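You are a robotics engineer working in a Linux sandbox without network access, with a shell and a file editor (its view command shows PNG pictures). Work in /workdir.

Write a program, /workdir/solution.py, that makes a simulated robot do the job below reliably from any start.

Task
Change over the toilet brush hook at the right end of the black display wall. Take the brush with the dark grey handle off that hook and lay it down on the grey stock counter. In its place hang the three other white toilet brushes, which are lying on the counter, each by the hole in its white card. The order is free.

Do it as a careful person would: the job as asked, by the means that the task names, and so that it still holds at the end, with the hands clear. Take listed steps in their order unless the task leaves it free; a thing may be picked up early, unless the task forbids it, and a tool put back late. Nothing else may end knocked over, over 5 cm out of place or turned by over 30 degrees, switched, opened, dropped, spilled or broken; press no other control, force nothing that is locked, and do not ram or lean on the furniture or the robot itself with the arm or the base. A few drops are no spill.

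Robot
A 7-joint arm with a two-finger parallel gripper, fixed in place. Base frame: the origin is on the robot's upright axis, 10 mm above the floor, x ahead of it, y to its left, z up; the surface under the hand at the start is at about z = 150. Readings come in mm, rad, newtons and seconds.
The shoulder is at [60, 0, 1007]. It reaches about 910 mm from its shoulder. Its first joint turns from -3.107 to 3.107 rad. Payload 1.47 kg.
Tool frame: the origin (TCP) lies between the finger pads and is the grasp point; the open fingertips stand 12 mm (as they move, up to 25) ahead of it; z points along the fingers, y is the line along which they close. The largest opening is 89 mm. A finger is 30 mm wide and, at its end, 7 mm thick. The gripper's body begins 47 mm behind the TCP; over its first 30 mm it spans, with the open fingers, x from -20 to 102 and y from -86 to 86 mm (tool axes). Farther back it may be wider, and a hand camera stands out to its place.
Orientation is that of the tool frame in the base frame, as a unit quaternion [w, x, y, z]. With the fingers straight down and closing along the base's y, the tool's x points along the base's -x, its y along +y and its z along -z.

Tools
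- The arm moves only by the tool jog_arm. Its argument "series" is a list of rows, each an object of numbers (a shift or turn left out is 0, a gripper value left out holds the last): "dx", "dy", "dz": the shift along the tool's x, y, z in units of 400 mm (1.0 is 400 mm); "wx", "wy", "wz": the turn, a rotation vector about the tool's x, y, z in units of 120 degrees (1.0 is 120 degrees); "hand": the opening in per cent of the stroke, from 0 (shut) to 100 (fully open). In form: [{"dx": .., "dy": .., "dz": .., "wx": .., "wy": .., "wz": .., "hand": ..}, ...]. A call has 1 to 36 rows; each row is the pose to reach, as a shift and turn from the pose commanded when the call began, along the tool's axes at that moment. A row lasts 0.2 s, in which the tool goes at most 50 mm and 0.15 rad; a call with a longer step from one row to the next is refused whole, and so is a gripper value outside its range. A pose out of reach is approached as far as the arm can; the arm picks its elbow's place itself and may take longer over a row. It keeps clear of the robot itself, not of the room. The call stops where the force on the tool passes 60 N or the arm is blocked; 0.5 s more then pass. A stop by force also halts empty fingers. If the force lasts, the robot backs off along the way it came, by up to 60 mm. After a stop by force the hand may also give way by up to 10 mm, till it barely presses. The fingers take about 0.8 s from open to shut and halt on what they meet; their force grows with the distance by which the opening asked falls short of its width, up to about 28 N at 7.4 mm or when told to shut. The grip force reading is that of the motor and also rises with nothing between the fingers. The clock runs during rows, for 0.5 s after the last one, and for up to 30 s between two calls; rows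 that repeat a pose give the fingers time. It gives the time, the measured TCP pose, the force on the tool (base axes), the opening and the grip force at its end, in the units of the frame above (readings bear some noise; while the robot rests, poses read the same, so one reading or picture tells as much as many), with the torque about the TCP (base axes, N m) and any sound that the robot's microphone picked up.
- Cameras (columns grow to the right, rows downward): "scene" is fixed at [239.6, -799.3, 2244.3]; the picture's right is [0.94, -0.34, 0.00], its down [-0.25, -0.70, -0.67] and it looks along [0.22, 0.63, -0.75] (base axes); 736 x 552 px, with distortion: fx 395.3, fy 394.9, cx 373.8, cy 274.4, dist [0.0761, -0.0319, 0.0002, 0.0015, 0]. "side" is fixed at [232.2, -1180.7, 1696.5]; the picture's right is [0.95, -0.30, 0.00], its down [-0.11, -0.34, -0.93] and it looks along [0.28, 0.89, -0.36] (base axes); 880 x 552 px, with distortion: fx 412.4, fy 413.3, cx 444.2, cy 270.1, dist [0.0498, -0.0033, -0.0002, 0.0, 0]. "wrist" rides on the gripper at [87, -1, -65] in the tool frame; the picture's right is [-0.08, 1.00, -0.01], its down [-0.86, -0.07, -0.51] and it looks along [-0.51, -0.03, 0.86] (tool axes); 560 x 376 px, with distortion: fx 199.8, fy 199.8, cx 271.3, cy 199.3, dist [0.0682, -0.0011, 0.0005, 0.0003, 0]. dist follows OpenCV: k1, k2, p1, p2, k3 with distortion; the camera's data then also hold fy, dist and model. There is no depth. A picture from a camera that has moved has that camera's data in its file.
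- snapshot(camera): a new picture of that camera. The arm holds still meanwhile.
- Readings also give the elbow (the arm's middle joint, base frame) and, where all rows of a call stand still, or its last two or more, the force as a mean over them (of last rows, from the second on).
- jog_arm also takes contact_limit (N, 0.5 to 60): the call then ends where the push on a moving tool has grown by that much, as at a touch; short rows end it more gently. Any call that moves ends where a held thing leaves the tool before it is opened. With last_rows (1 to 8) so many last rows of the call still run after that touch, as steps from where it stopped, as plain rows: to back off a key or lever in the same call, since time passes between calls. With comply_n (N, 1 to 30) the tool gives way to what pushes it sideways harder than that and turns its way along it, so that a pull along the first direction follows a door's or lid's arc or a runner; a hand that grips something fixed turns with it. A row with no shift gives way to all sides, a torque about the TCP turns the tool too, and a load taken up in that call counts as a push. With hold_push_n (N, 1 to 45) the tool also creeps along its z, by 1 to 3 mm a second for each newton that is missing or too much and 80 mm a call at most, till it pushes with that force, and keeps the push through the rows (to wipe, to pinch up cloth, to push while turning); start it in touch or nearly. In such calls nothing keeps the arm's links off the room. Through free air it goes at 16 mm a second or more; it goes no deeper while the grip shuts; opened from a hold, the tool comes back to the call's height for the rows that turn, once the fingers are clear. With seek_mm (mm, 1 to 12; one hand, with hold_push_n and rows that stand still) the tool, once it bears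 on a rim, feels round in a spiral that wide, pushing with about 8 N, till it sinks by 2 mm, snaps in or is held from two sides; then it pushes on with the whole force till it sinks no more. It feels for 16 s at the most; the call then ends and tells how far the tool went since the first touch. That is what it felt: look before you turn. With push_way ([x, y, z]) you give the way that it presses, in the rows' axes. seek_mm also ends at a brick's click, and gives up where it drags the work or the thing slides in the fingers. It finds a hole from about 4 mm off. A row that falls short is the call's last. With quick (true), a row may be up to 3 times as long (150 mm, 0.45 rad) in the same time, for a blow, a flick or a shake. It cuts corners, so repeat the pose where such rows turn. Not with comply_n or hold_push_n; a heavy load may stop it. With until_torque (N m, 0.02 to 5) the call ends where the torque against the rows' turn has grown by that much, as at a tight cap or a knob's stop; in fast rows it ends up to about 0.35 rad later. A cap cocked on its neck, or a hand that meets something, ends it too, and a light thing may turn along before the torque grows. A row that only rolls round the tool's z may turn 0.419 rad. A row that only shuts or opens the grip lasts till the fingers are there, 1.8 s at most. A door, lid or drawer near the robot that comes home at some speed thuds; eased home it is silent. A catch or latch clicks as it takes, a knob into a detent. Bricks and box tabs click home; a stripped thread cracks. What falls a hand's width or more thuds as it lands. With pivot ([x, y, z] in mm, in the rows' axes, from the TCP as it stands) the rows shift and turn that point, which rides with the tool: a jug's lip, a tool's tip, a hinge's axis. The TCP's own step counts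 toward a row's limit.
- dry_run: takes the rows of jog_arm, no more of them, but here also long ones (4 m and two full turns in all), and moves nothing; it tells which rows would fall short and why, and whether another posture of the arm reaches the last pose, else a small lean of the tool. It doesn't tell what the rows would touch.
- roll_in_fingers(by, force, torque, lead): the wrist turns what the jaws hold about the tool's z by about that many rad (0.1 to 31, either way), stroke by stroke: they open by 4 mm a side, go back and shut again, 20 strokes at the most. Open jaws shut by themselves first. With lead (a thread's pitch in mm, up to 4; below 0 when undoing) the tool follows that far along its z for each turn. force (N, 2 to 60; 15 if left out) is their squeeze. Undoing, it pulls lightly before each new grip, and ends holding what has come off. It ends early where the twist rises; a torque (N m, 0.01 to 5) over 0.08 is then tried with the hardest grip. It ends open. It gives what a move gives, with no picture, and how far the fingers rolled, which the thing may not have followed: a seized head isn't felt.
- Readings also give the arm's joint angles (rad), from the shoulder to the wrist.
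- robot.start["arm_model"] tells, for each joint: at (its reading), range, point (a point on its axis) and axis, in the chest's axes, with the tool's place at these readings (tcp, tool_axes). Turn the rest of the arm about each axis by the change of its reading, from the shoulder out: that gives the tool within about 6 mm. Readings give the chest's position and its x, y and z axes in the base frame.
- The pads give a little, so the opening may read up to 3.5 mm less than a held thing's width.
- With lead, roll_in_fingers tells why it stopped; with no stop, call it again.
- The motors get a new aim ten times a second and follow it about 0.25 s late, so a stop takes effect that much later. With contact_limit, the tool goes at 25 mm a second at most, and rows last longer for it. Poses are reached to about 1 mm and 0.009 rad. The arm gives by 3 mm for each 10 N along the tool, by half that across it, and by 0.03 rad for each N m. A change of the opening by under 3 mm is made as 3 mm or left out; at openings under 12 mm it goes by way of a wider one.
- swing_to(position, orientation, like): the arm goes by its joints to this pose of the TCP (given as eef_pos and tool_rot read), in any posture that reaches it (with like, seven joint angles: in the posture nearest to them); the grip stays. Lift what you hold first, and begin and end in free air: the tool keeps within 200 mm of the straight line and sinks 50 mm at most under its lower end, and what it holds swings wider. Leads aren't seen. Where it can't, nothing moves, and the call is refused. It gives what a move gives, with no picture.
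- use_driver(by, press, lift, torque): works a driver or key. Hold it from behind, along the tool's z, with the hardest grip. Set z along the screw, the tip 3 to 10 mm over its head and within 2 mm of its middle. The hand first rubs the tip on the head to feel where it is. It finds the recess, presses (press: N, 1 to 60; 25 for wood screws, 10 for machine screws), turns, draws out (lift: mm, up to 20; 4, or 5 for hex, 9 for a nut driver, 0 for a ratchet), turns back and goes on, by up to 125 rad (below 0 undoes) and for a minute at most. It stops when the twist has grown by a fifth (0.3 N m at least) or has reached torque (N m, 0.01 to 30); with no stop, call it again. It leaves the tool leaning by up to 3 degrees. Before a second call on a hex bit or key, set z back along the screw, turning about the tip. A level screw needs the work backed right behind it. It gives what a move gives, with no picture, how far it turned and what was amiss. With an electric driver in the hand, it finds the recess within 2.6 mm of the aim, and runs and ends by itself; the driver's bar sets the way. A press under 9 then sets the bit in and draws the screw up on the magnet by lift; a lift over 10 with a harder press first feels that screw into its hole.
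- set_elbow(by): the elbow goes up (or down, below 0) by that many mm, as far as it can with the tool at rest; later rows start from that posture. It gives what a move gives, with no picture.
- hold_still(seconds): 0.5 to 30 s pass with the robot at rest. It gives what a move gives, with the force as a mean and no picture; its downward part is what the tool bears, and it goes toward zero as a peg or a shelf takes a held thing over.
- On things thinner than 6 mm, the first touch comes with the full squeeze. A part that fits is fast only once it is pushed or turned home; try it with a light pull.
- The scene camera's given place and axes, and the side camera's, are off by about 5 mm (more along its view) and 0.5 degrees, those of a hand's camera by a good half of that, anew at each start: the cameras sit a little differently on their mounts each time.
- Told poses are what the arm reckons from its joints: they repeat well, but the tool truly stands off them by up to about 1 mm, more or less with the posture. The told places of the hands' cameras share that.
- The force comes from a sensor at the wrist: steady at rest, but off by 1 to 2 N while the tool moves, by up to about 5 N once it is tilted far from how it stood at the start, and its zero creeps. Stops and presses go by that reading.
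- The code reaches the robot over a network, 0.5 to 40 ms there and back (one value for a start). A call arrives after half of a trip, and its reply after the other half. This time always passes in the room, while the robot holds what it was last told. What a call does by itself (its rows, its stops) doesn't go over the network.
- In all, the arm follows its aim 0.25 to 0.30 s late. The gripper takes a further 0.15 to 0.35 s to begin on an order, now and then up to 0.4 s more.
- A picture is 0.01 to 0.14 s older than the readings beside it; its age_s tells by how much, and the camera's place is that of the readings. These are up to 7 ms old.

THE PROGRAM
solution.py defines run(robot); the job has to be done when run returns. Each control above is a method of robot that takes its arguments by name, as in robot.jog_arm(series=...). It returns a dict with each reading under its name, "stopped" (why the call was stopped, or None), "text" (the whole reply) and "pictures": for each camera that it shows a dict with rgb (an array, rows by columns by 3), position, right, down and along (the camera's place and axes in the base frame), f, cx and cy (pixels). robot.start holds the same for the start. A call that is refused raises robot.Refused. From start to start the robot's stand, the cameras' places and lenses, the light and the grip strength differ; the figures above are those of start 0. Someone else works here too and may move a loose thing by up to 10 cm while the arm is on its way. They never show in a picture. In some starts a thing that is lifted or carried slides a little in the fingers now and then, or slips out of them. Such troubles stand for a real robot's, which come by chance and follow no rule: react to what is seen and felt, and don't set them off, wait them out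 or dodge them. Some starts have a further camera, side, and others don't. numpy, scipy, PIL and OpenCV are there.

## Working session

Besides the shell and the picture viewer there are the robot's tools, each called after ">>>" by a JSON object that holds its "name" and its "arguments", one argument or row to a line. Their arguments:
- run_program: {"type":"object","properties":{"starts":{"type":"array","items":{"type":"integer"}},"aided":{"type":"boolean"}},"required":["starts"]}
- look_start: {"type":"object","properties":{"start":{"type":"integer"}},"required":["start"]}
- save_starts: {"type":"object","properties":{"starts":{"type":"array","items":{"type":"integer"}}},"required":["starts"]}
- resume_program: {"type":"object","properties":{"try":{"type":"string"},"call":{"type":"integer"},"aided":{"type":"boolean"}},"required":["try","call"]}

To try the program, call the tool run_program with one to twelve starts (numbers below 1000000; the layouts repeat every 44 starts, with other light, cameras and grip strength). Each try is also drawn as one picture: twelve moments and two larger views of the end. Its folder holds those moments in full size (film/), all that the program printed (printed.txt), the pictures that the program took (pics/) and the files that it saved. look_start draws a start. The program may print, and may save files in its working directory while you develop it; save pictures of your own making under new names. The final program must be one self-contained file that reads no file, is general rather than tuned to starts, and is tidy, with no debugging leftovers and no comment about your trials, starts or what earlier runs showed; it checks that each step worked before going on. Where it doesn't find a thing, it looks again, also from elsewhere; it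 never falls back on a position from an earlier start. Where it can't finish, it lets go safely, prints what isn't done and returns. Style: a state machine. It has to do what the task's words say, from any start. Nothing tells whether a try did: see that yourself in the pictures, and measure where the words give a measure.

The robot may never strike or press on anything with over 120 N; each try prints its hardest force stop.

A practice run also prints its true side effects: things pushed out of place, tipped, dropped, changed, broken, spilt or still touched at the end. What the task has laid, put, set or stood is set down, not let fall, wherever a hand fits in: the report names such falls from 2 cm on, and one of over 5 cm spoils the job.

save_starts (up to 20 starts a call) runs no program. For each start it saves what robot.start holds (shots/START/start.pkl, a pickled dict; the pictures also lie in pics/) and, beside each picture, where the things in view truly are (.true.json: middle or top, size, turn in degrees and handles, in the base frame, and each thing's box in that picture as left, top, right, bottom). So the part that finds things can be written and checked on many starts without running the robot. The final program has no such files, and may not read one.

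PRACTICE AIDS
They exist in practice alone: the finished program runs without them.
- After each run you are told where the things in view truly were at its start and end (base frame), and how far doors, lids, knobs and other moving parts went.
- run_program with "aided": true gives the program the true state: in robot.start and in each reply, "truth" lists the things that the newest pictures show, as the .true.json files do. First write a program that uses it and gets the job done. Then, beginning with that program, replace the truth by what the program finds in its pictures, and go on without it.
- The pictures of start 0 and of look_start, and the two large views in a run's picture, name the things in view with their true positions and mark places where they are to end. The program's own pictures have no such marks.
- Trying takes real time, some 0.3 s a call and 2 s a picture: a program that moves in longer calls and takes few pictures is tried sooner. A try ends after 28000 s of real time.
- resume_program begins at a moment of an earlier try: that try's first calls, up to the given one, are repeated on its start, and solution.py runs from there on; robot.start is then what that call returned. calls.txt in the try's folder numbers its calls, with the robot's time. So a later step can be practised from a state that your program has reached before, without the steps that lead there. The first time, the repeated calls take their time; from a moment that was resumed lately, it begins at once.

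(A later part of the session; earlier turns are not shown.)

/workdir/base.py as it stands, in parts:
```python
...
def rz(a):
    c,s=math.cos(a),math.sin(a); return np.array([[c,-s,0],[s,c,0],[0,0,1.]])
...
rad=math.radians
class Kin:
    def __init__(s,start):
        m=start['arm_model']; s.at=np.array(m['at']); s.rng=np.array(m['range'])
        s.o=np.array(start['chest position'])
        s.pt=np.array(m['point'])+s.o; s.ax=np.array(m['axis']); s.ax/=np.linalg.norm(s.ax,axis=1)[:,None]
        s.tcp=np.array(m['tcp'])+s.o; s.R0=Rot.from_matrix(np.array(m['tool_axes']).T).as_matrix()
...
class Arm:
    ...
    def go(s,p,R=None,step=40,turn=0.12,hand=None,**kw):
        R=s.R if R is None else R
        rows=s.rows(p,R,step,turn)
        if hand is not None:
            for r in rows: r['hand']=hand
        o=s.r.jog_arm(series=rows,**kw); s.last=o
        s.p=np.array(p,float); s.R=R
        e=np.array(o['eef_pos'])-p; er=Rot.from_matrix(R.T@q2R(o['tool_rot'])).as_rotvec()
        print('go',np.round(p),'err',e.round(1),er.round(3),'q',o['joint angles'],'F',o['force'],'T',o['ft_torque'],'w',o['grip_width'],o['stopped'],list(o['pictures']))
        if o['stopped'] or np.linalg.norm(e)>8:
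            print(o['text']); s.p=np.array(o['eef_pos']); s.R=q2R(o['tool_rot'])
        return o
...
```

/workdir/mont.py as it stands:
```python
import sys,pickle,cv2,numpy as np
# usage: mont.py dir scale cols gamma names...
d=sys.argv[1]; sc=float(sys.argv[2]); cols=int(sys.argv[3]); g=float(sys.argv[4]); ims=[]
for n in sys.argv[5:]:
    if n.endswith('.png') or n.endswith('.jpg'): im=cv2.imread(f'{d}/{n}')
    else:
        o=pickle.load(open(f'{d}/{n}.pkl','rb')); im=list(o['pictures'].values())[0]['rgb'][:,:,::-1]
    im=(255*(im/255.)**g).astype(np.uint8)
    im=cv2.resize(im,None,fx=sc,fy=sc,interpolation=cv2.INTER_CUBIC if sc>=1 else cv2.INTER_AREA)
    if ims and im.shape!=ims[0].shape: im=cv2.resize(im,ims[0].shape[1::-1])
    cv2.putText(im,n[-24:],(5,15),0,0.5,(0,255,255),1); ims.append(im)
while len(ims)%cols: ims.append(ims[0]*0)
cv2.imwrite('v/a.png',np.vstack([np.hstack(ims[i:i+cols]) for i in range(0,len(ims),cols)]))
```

View /workdir/v/a.png

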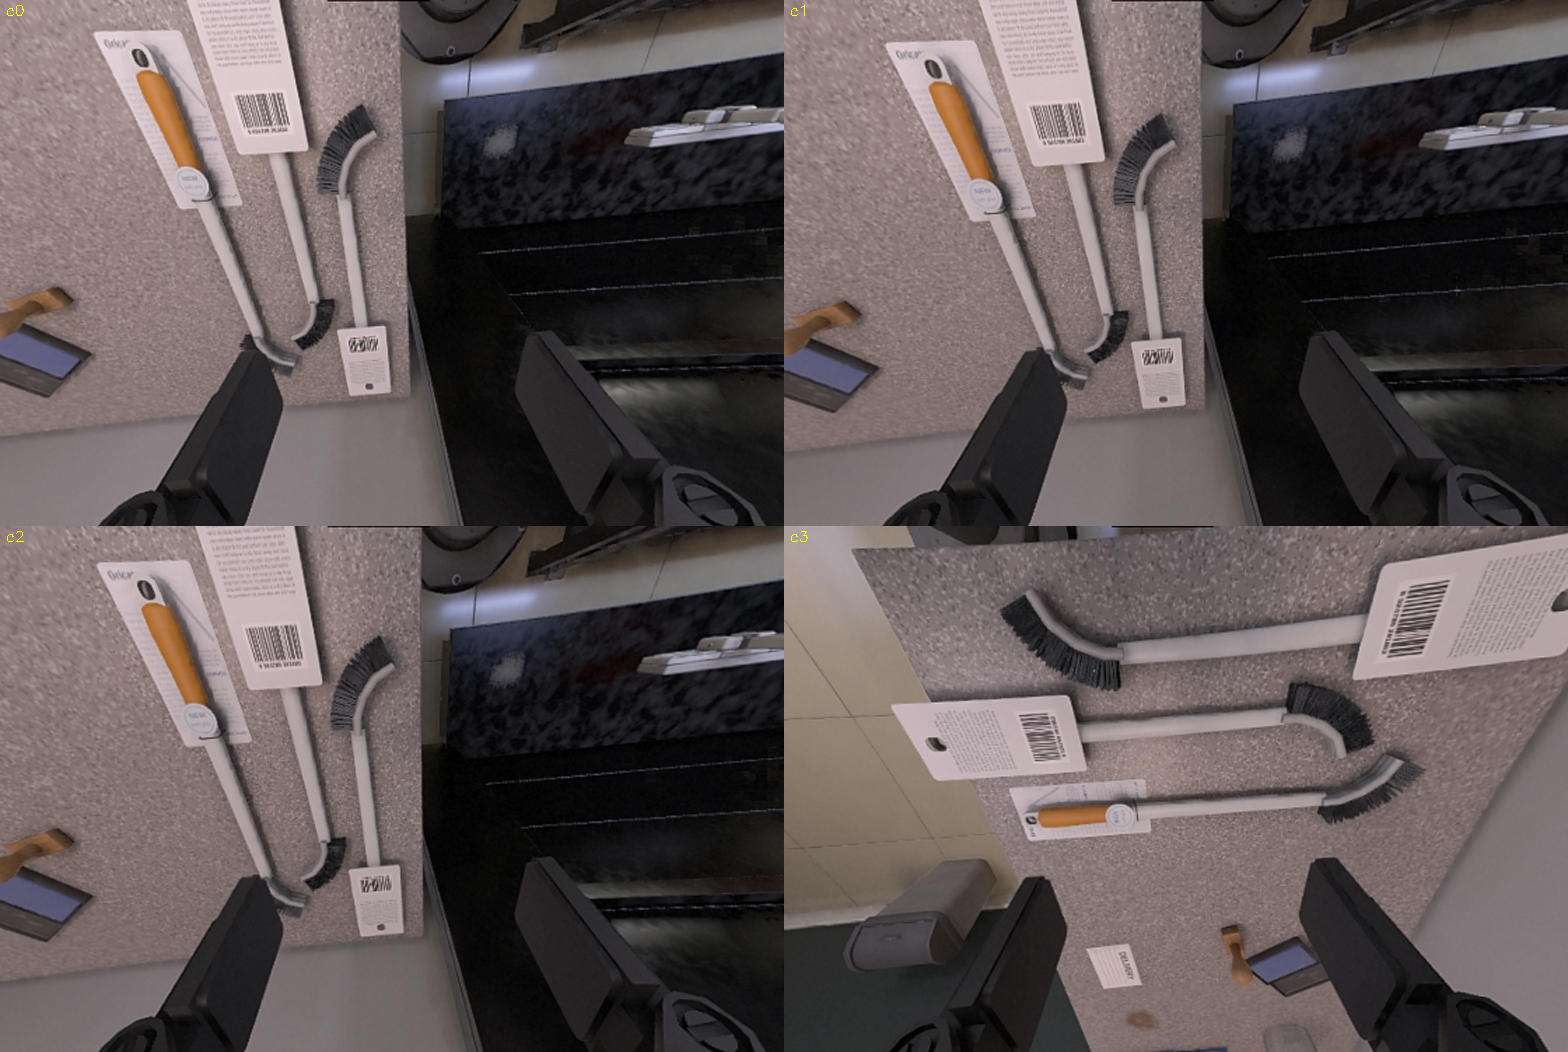

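```bash
cd /workdir; python3 mont.py runs/005_start0 1.4 2 0.7 h0 h1 h2 h3 h4 s4
```

```text
(no output)
```

View /workdir/v/a.png

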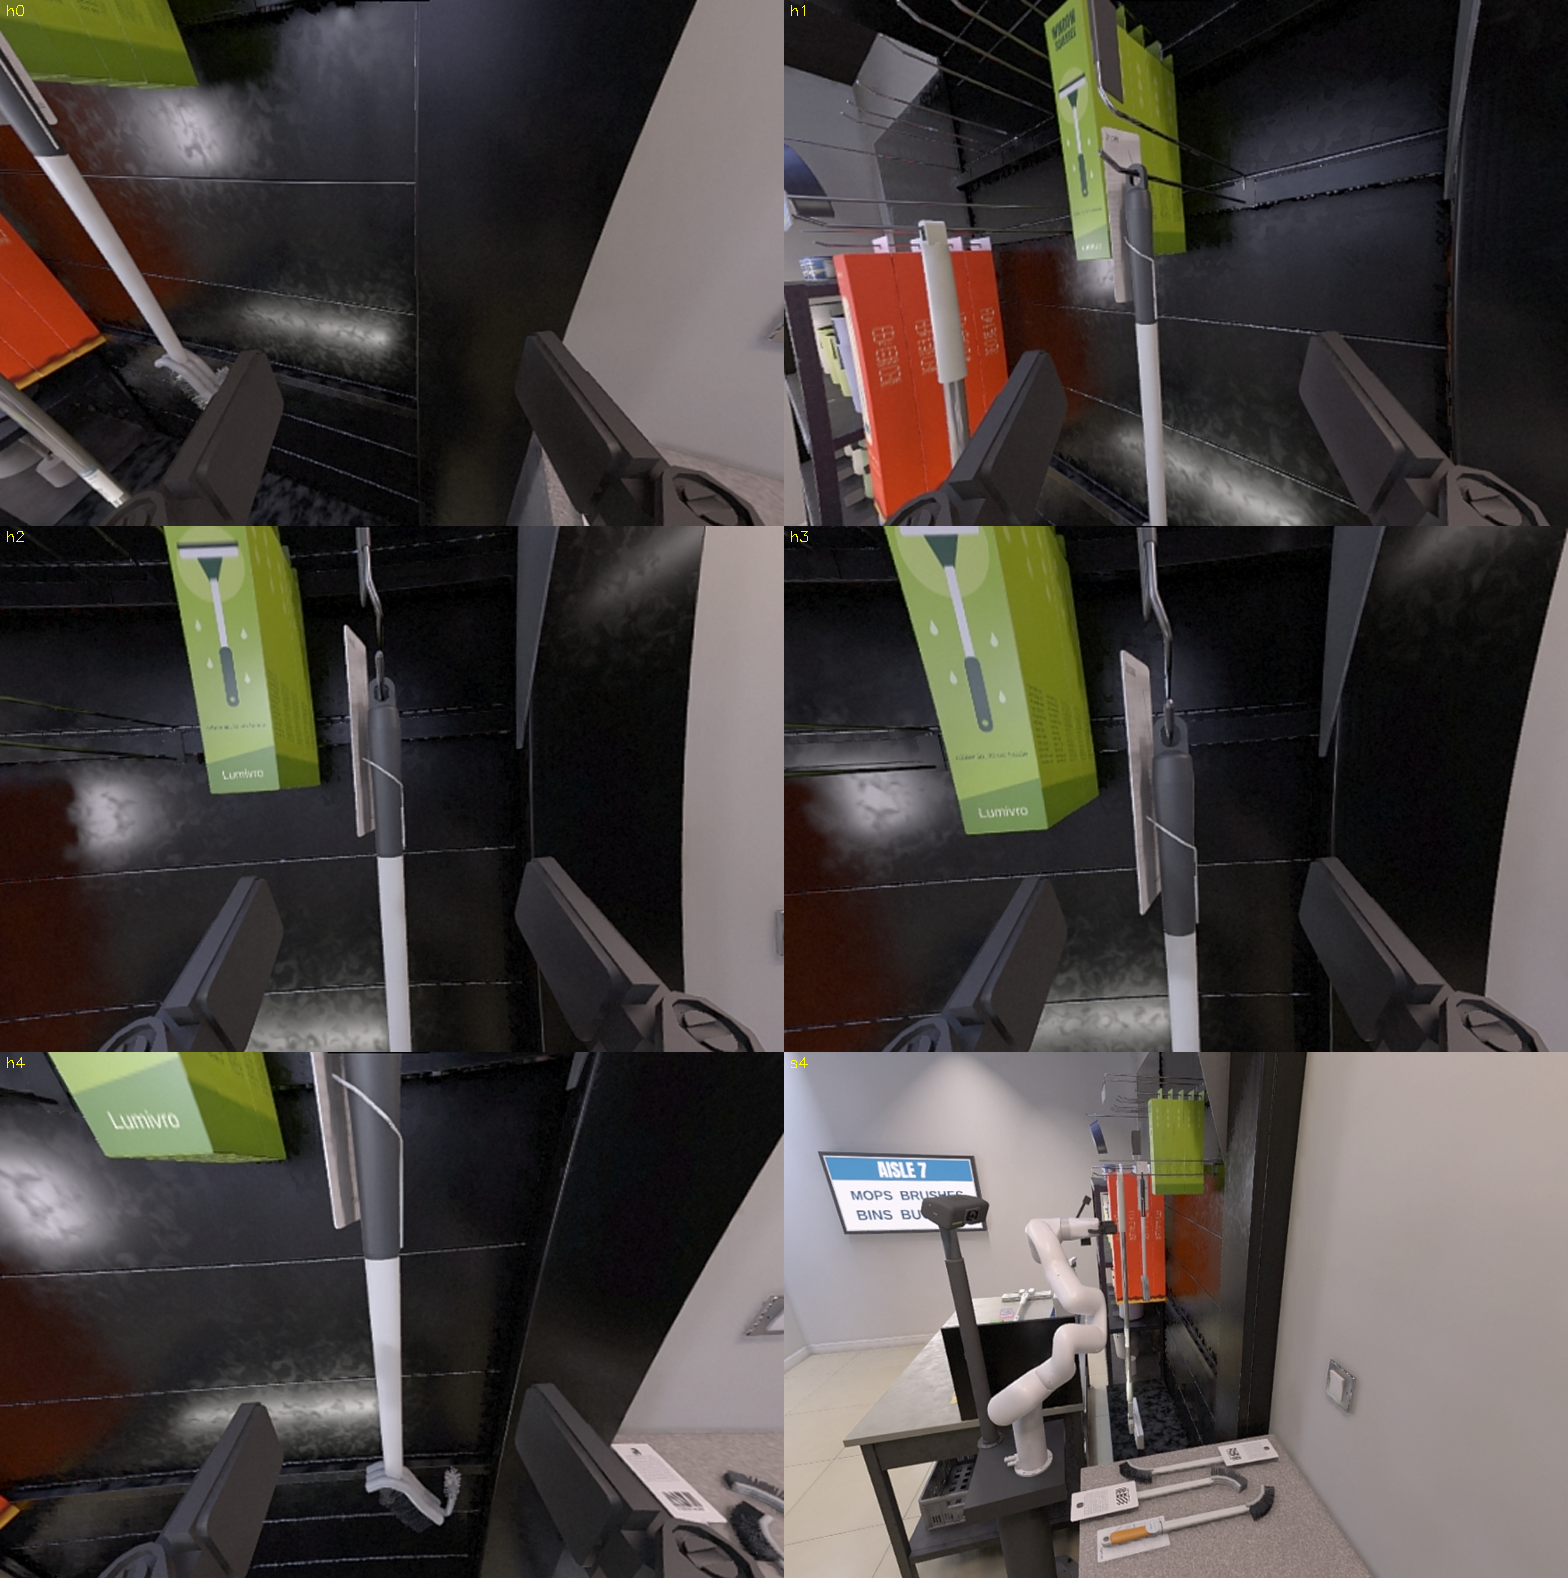

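```bash
cd /workdir; cat > cam.py <<'E'
import numpy as np,cv2,pickle
class Cam:
    def __init__(s,p):
        s.rgb=np.asarray(p['rgb']); s.o=np.array(p['position'],float)
        s.M=np.array([p['right'],p['down'],p['along']],float)
        s.K=np.array([[p['f'],0,p['cx']],[0,p.get('fy',p['f']),p['cy']],[0,0,1.]]); s.d=np.array(p.get('dist',np.zeros(5)),float)
    def proj(s,P):
        P=np.asarray(P,float); c=(P.reshape(-1,3)-s.o)@s.M.T
        return cv2.projectPoints(c,np.zeros(3),np.zeros(3),s.K,s.d)[0].reshape(P.shape[:-1]+(2,))
    def ray(s,uv):
        uv=np.asarray(uv,float); n=cv2.undistortPointsIter(uv.reshape(-1,1,2),s.K,s.d,None,None,(3,50,1e-9)).reshape(-1,2)
        r=np.c_[n,np.ones(len(n))]@s.M; return (r/np.linalg.norm(r,axis=1)[:,None]).reshape(uv.shape[:-1]+(3,))
def load(f):
    o=pickle.load(open(f,'rb')); return Cam(list(o['pictures'].values())[0])
def ortho(c,O,ex,ey,xr,yr,res):
    xs=np.arange(xr[0],xr[1],res); ys=np.arange(yr[1],yr[0],-res)
    P=O+xs[None,:,None]*ex+ys[:,None,None]*ey
    uv=c.proj(P).astype(np.float32)
    return cv2.remap(c.rgb,uv[...,0],uv[...,1],cv2.INTER_CUBIC)[:,:,::-1].copy()
def grid(im,xr,yr,res,st,g=1):
    im=(255*(im/255.)**g).astype(np.uint8)
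    for x in np.arange(np.ceil(xr[0]/st)*st,xr[1],st):
        for y in np.arange(np.ceil(yr[0]/st)*st,yr[1],st):
            cv2.circle(im,(int(round((x-xr[0])/res)),int(round((yr[1]-y)/res))),1,(0,0,255),-1)
        cv2.putText(im,f'{x:.0f}',(int((x-xr[0])/res)-12,10),0,0.35,(0,255,255),1)
    for y in np.arange(np.ceil(yr[0]/st)*st,yr[1],st): cv2.putText(im,f'{y:.0f}',(0,int((yr[1]-y)/res)+3),0,0.35,(0,255,255),1)
    return im
E
python3 - <<'E'
from cam import *
from base import *
H=rz(rad(-4)); O=np.array([639,190,1650.])
ims=[]
c=load('runs/005_start0/h1.pkl')
xr=(-180,-20);yr=(-60,100)
ims.append(grid(ortho(c,O,H[:,0],H[:,2],xr,yr,.22),xr,yr,.22,10,.7))
c=load('runs/005_start0/s4.pkl')
ims.append(grid(ortho(c,O,H[:,0],H[:,2],xr,yr,.22),xr,yr,.22,10,.7))
xr=(-80,80)
for n in 'h2','h3':
    c=load(f'runs/005_start0/{n}.pkl')
    ims.append(grid(ortho(c,O-110*H[:,0],-H[:,1],H[:,2],xr,yr,.22),xr,yr,.22,10,.6))
cv2.imwrite('v/a.png',np.vstack([np.hstack(ims[:2]),np.hstack(ims[2:])]))
E
```

```text
(no output)
```

View /workdir/v/a.png

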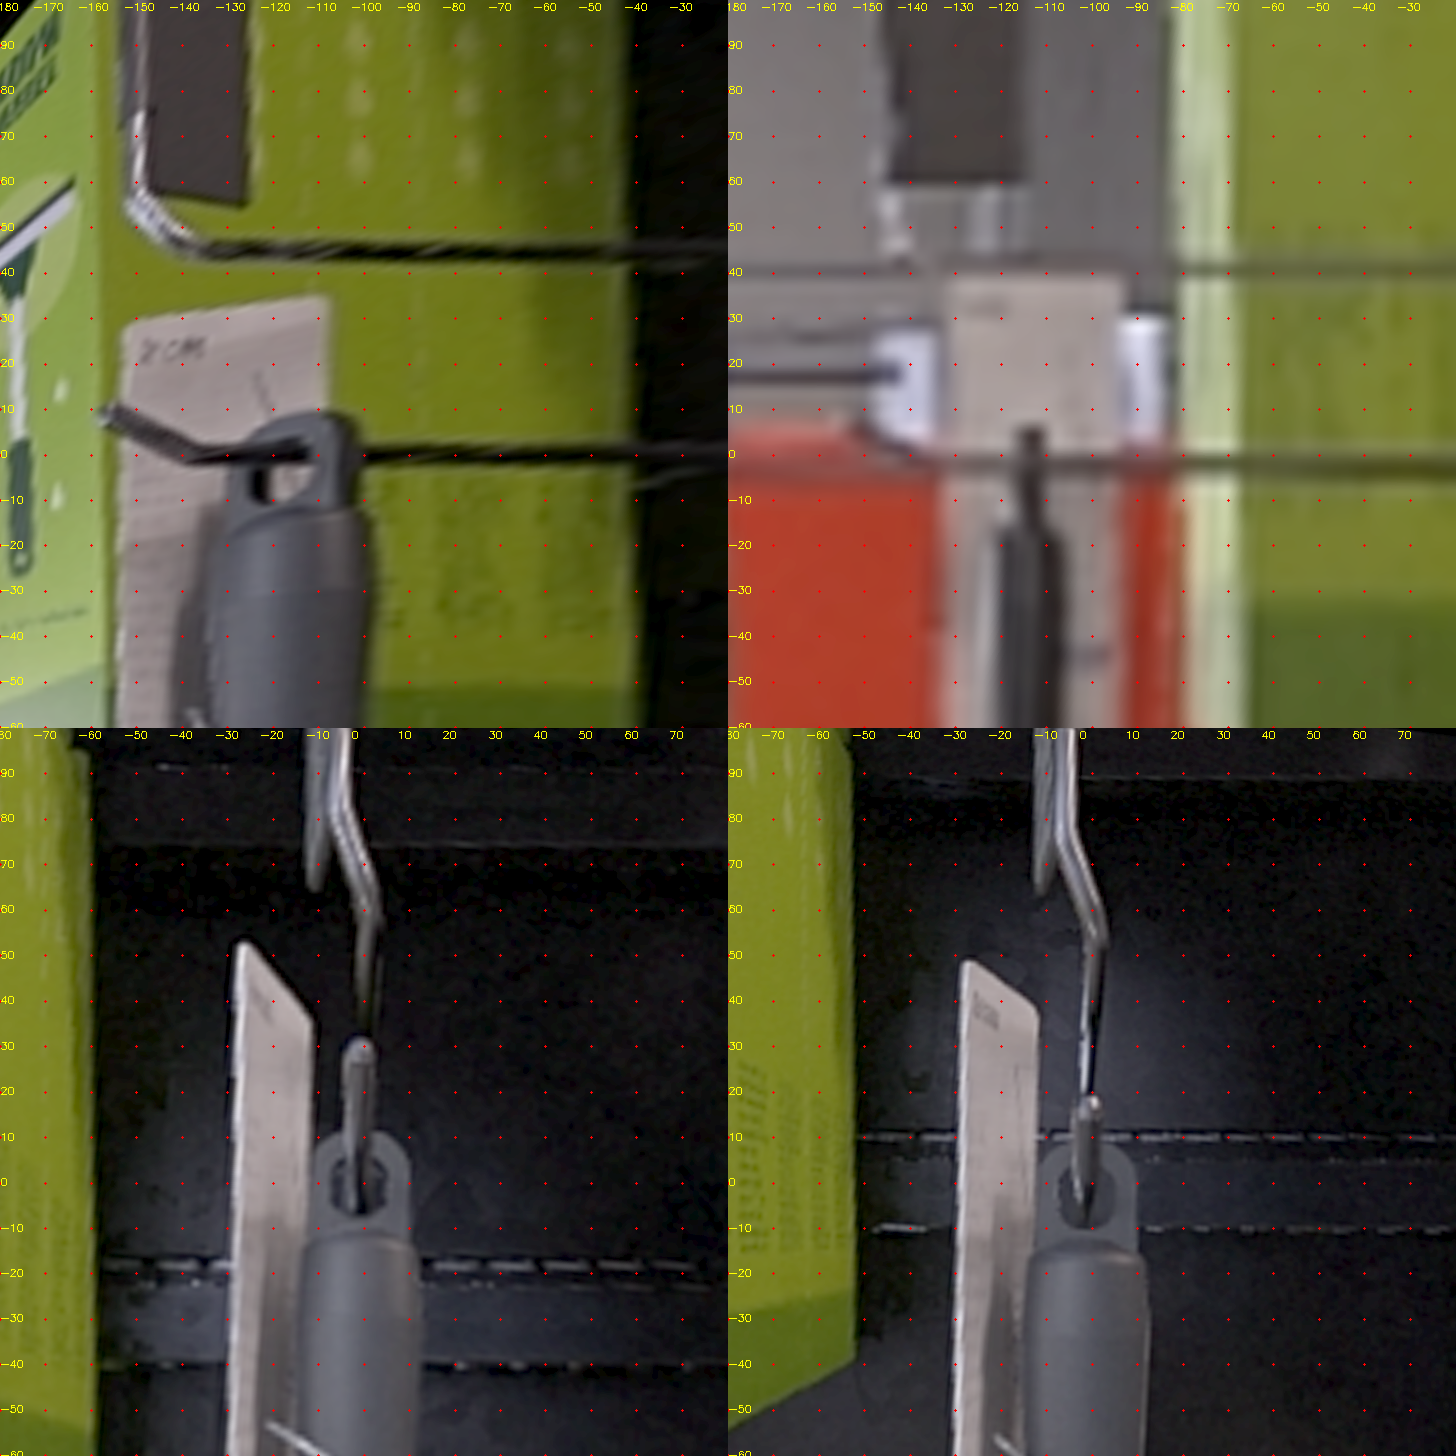

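```bash
cd /workdir; python3 - <<'E'
from cam import *
from base import *
H=rz(rad(-4)); O=np.array([639,190,1650.])
ims=[]
xr=(-430,220);yr=(-800,-480)
for n,z in ('c3',-724),('c1',-724):
    c=load(f'runs/005_start0/{n}.pkl')
    ims.append(grid(ortho(c,O+z*H[:,2],H[:,0],H[:,1],xr,yr,.42),xr,yr,.42,20,1))
cv2.imwrite('v/a.png',np.vstack(ims))
E
```

```text
(no output)
```

View /workdir/v/a.png

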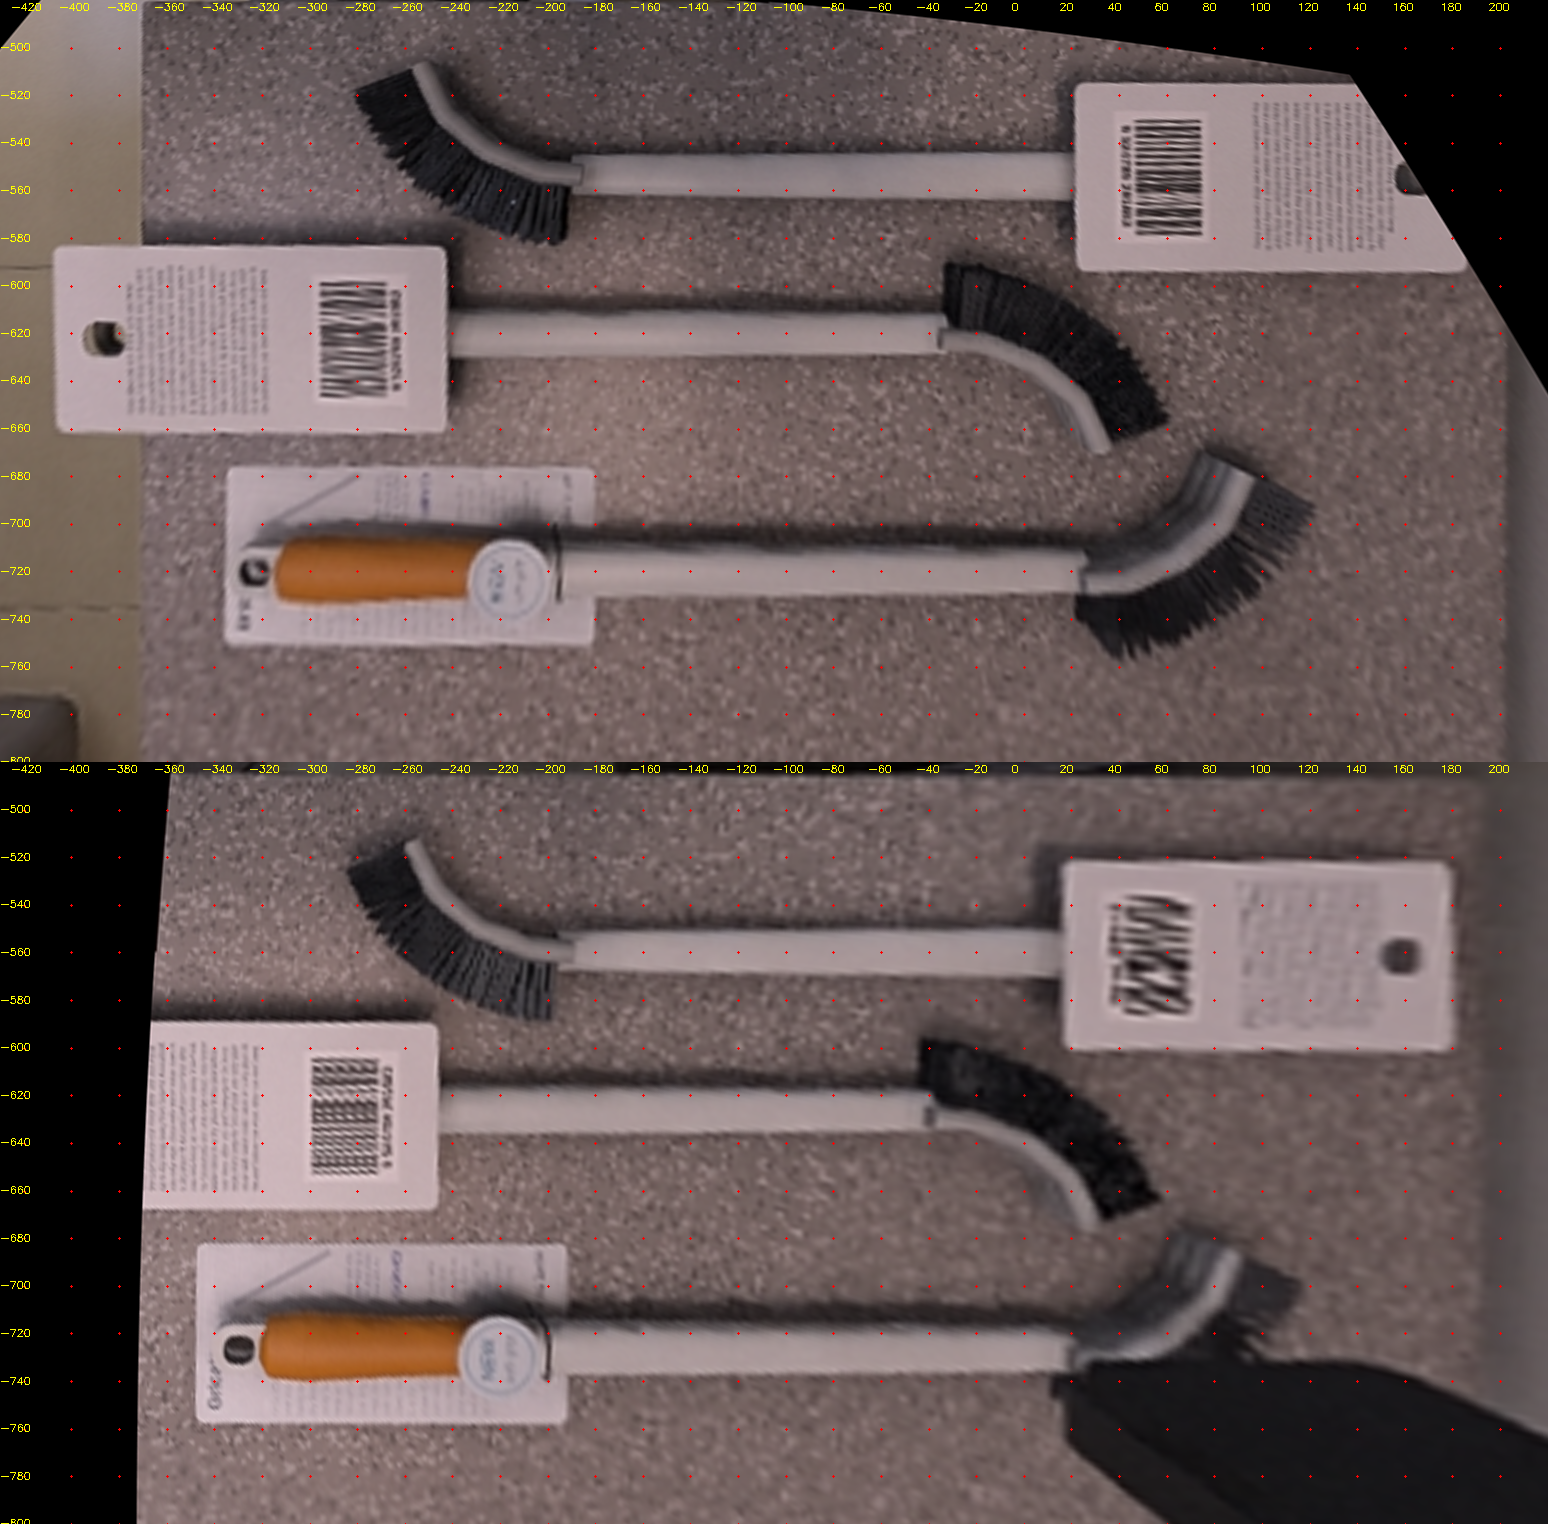

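```bash
cd /workdir; cat >> cam.py <<'E'
import json,glob,math
def truth(i):
    th={}
    for f in glob.glob(f'shots/{i}/pics/*.true.json'):
        for o in json.load(open(f))['things']: th[(o['name'],tuple(o.get('centre',o.get('top'))))]=o
    th=list(th.values()); h=[o for o in th if o['name']=='brush hook'][0]
    a=np.radians(h['yaw']+90); H=np.array([[np.cos(a),-np.sin(a),0],[np.sin(a),np.cos(a),0],[0,0,1]])
    return np.array(h['top']),H,th
def start(i): return pickle.load(open(f'shots/{i}/start.pkl','rb'))
def hcam(i,name):
    c=Cam(start(i)['pictures'][name]); O,H,_=truth(i); c.o=H.T@(c.o-O); c.M=c.M@H; return c
def tri(obs):
    A=np.zeros((3,3));b=np.zeros(3)
    for c,uv in obs:
        r=c.ray(uv); P=np.eye(3)-np.outer(r,r); A+=P; b+=P@c.o
    X=np.linalg.solve(A,b); return X.round(1),[np.linalg.norm(c.proj(X)-uv).round(1) for c,uv in obs]
E
python3 - <<'E'
from cam import *
S=lambda i:hcam(i,'scene'); D=lambda i:hcam(i,'side')
print('monitor top left',tri([(S(1),(85,337)),(S(2),(104,348)),(S(4),(84,366)),(S(0),(144,302)),(D(0),(177,290))]))
print('monitor top right',tri([(S(1),(248,279)),(S(6),(297,347))]))
print('counter front-left',tri([(S(1),(324,434)),(S(2),(304,438)),(S(4),(347,458)),(D(3),(372,421))]))
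print('counter back-left',tri([(S(1),(467,345)),(S(2),(467,373)),(S(4),(492,358)),(D(3),(519,351)),(D(0),(549,402))]))
print('mop top',tri([(S(1),(249,105)),(S(2),(265,103)),(S(0),(311,89)),(D(0),(378,119))]))
print('mop foot',tri([(S(2),(308,373)),(S(0),(347,333)),(D(0),(400,415)),(D(3),(345,425))]))
print('green bottom back right',tri([(S(1),(357,130)),(S(2),(374,131)),(S(0),(422,131)),(D(0),(470,148)),(D(3),(398,161))]))
S=lambda i:Cam(start(i)['pictures']['scene']); D=lambda i:Cam(start(i)['pictures']['side'])
print('mast foot',tri([(S(1),(188,452)),(S(3),(233,1030-552)),(D(0),(230,412))]))
print('mast head',tri([(S(1),(117,232)),(S(3),(130,922-552)),(D(0),(192,166)),(D(3),(115,188))]))
print('plate corners',tri([(S(1),(226,545)),(S(3),(333,1088-552))]))
ims=[]
for i,n in (0,'side'),(3,'side'),(1,'scene'),(6,'scene'):
    c=hcam(i,n); im=(255*(c.rgb[:,:,::-1]/255.)**.55).astype(np.uint8)[:,:736].copy()
    for (x,y),col in [((152,0),(0,0,255)),((152,-300),(0,255,0)),((152,-450),(255,0,0)),((60,-300),(0,255,255)),((60,-450),(255,0,255))]:
        for z in range(-1400,400,50):
            u=c.proj([x,y,z]); cv2.circle(im,(int(u[0]),int(u[1])),1,col,-1)
    ims.append(im)
cv2.imwrite('v/a.png',np.vstack([np.hstack(ims[:2]),np.hstack(ims[2:])]))
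E
```

```text
monitor top left (array([-855.5,  -13.8, -490.9]), [np.float64(3.7), np.float64(16.7), np.float64(9.2), np.float64(4.7), np.float64(4.6)])
monitor top right (array([-466.2, -251.4, -307. ]), [np.float64(3.0), np.float64(3.1)])
counter front-left (array([-416.5, -536.6, -663. ]), [np.float64(6.7), np.float64(7.2), np.float64(8.0), np.float64(4.1)])
counter back-left (array([ 214.6, -499.9, -728.8]), [np.float64(4.9), np.float64(2.8), np.float64(4.0), np.float64(4.4), np.float64(3.7)])
mop top (array([-164.6,  336.7,    9.8]), [np.float64(5.1), np.float64(1.8), np.float64(0.6), np.float64(3.5)])
mop foot (array([ -135.8,   229.6, -1304.3]), [np.float64(2.4), np.float64(0.8), np.float64(1.7), np.float64(0.4)])
green bottom back right (array([157.9, 132.2, -76.5]), [np.float64(4.7), np.float64(3.9), np.float64(0.5), np.float64(0.2), np.float64(1.7)])
mast foot (array([-118.3,  176.5,  714.4]), [np.float64(6.8), np.float64(4.9), np.float64(1.2)])
mast head (array([ -76.6,  144.8, 1549.5]), [np.float64(2.9), np.float64(3.1), np.float64(3.4), np.float64(3.3)])
plate corners (array([-140.7, -241. ,  848.8]), [np.float64(10.6), np.float64(7.5)])
```

View /workdir/v/a.png

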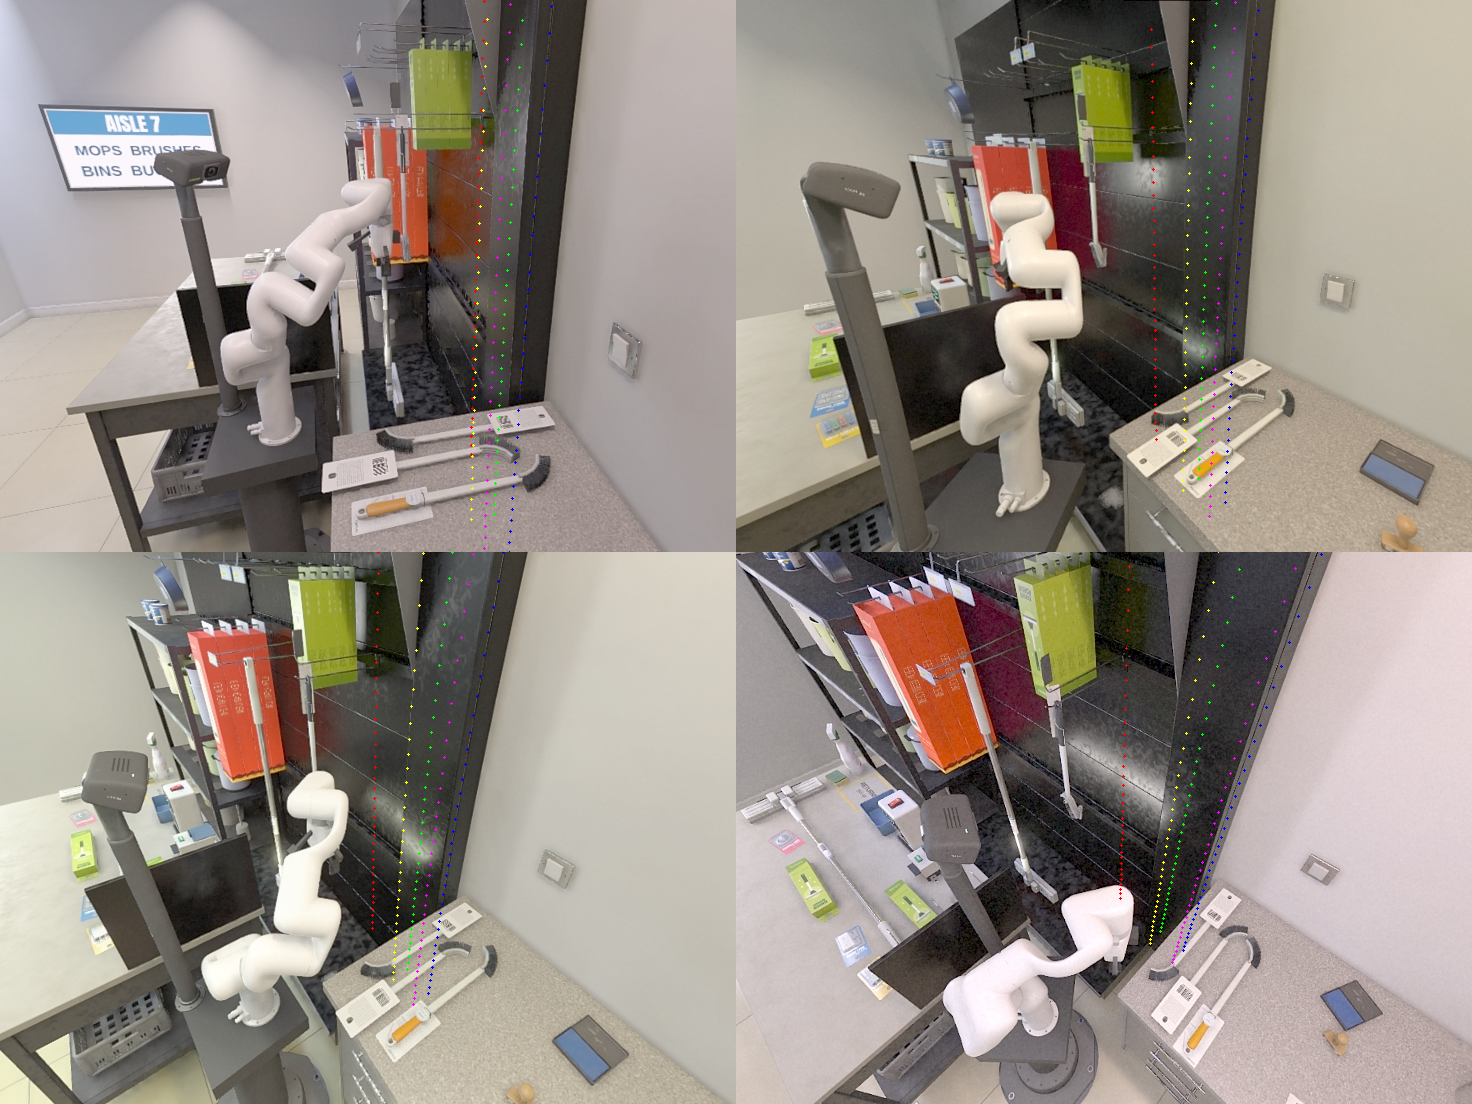

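```bash
cd /workdir; python3 - <<'E'
from cam import *
cs=[hcam(i,n) for i in range(44) for n in ('scene','side')]
ims=[]
E=np.eye(3)
xr=(-1000,-100);yr=(-900,-300)
for y in 50,120,190:
    m=np.median([ortho(c,np.array([0,y,0.]),E[0],E[2],xr,yr,1.8) for c in cs],axis=0)
    ims.append(grid(m,xr,yr,1.8,100,.6))
r1=np.hstack(ims)
cs=[Cam(start(i)['pictures'][n]) for i in range(44) for n in ('scene','side')]
ims=[]
xr=(-500,400);yr=(600,1750)
for y in 60,120,180:
    m=np.median([ortho(c,np.array([0,y,0.]),E[0],E[2],xr,yr,1.8) for c in cs],axis=0)
    ims.append(grid(m,xr,yr,1.8,100,.6))
cv2.imwrite('v/a.png',np.vstack([r1,np.hstack(ims)]))
E
```

```text
(no output)
```

View /workdir/v/a.png

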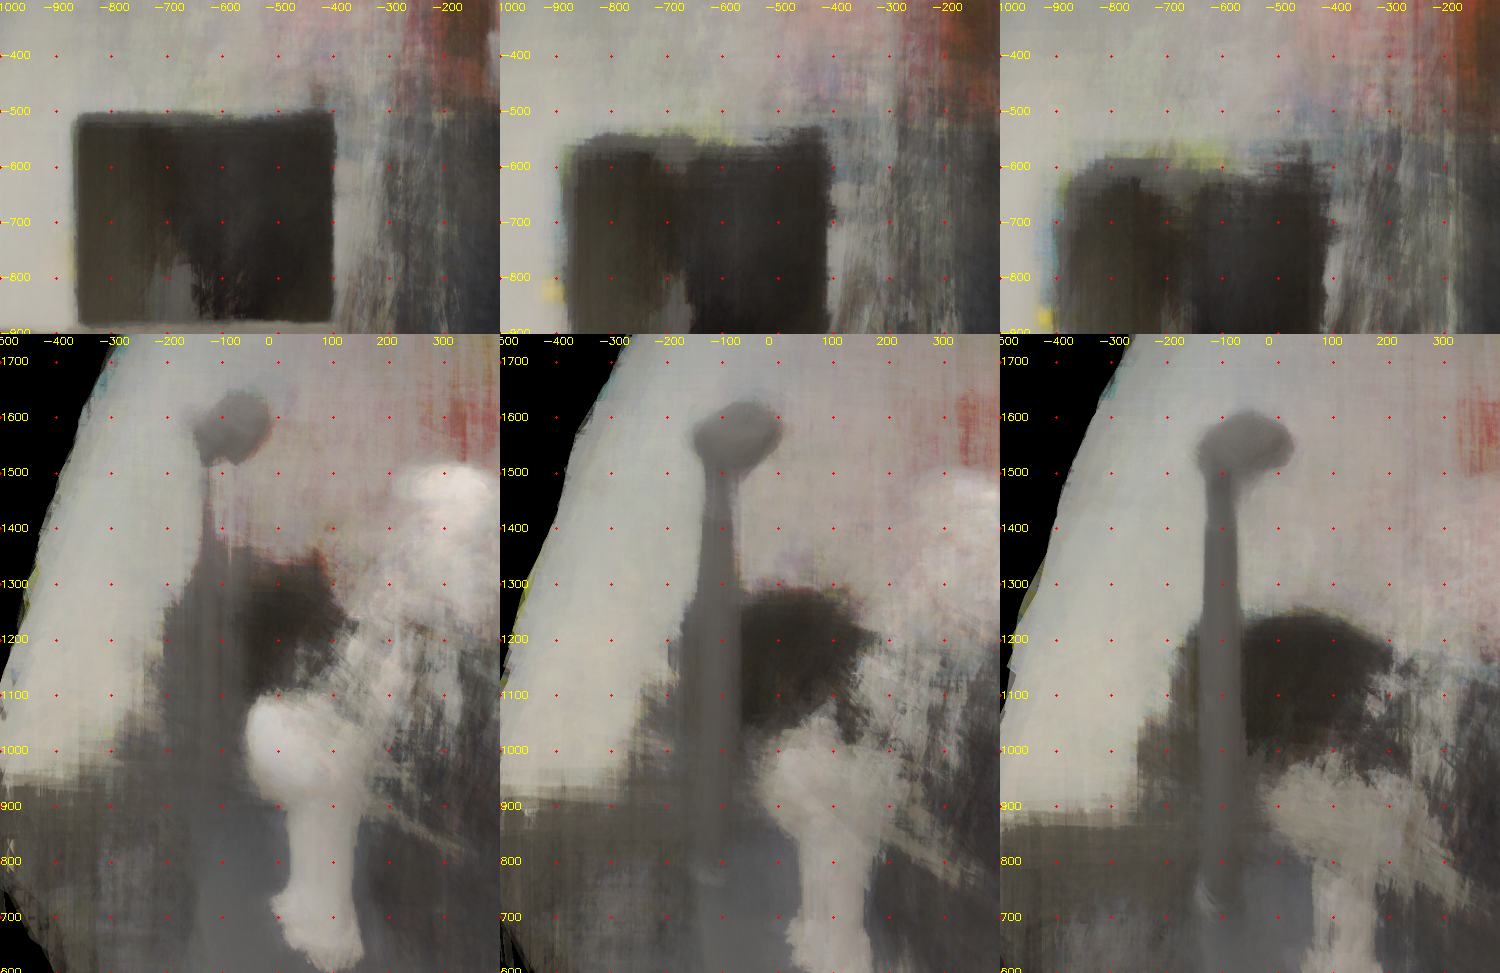

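```bash
cd /workdir; python3 - <<'E'
from cam import *
E=np.eye(3)
ims=[]
xr=(-250,150);yr=(-50,350)
for i in 3,5,6,13:
    c=Cam(start(i)['pictures']['scene'])
    ims.append(grid(ortho(c,np.array([0,0,1580.]),E[0],E[1],xr,yr,1.1),xr,yr,1.1,50,.6))
xr=(-250,150);yr=(1350,1750)
for i in 0,4,6,7:
    c=Cam(start(i)['pictures']['side'])
    ims.append(grid(ortho(c,np.array([0,150,0.]),E[0],E[2],xr,yr,1.1),xr,yr,1.1,50,.6))
cv2.imwrite('v/a.png',np.vstack([np.hstack(ims[:4]),np.hstack(ims[4:])]))
E
```

```text
(no output)
```

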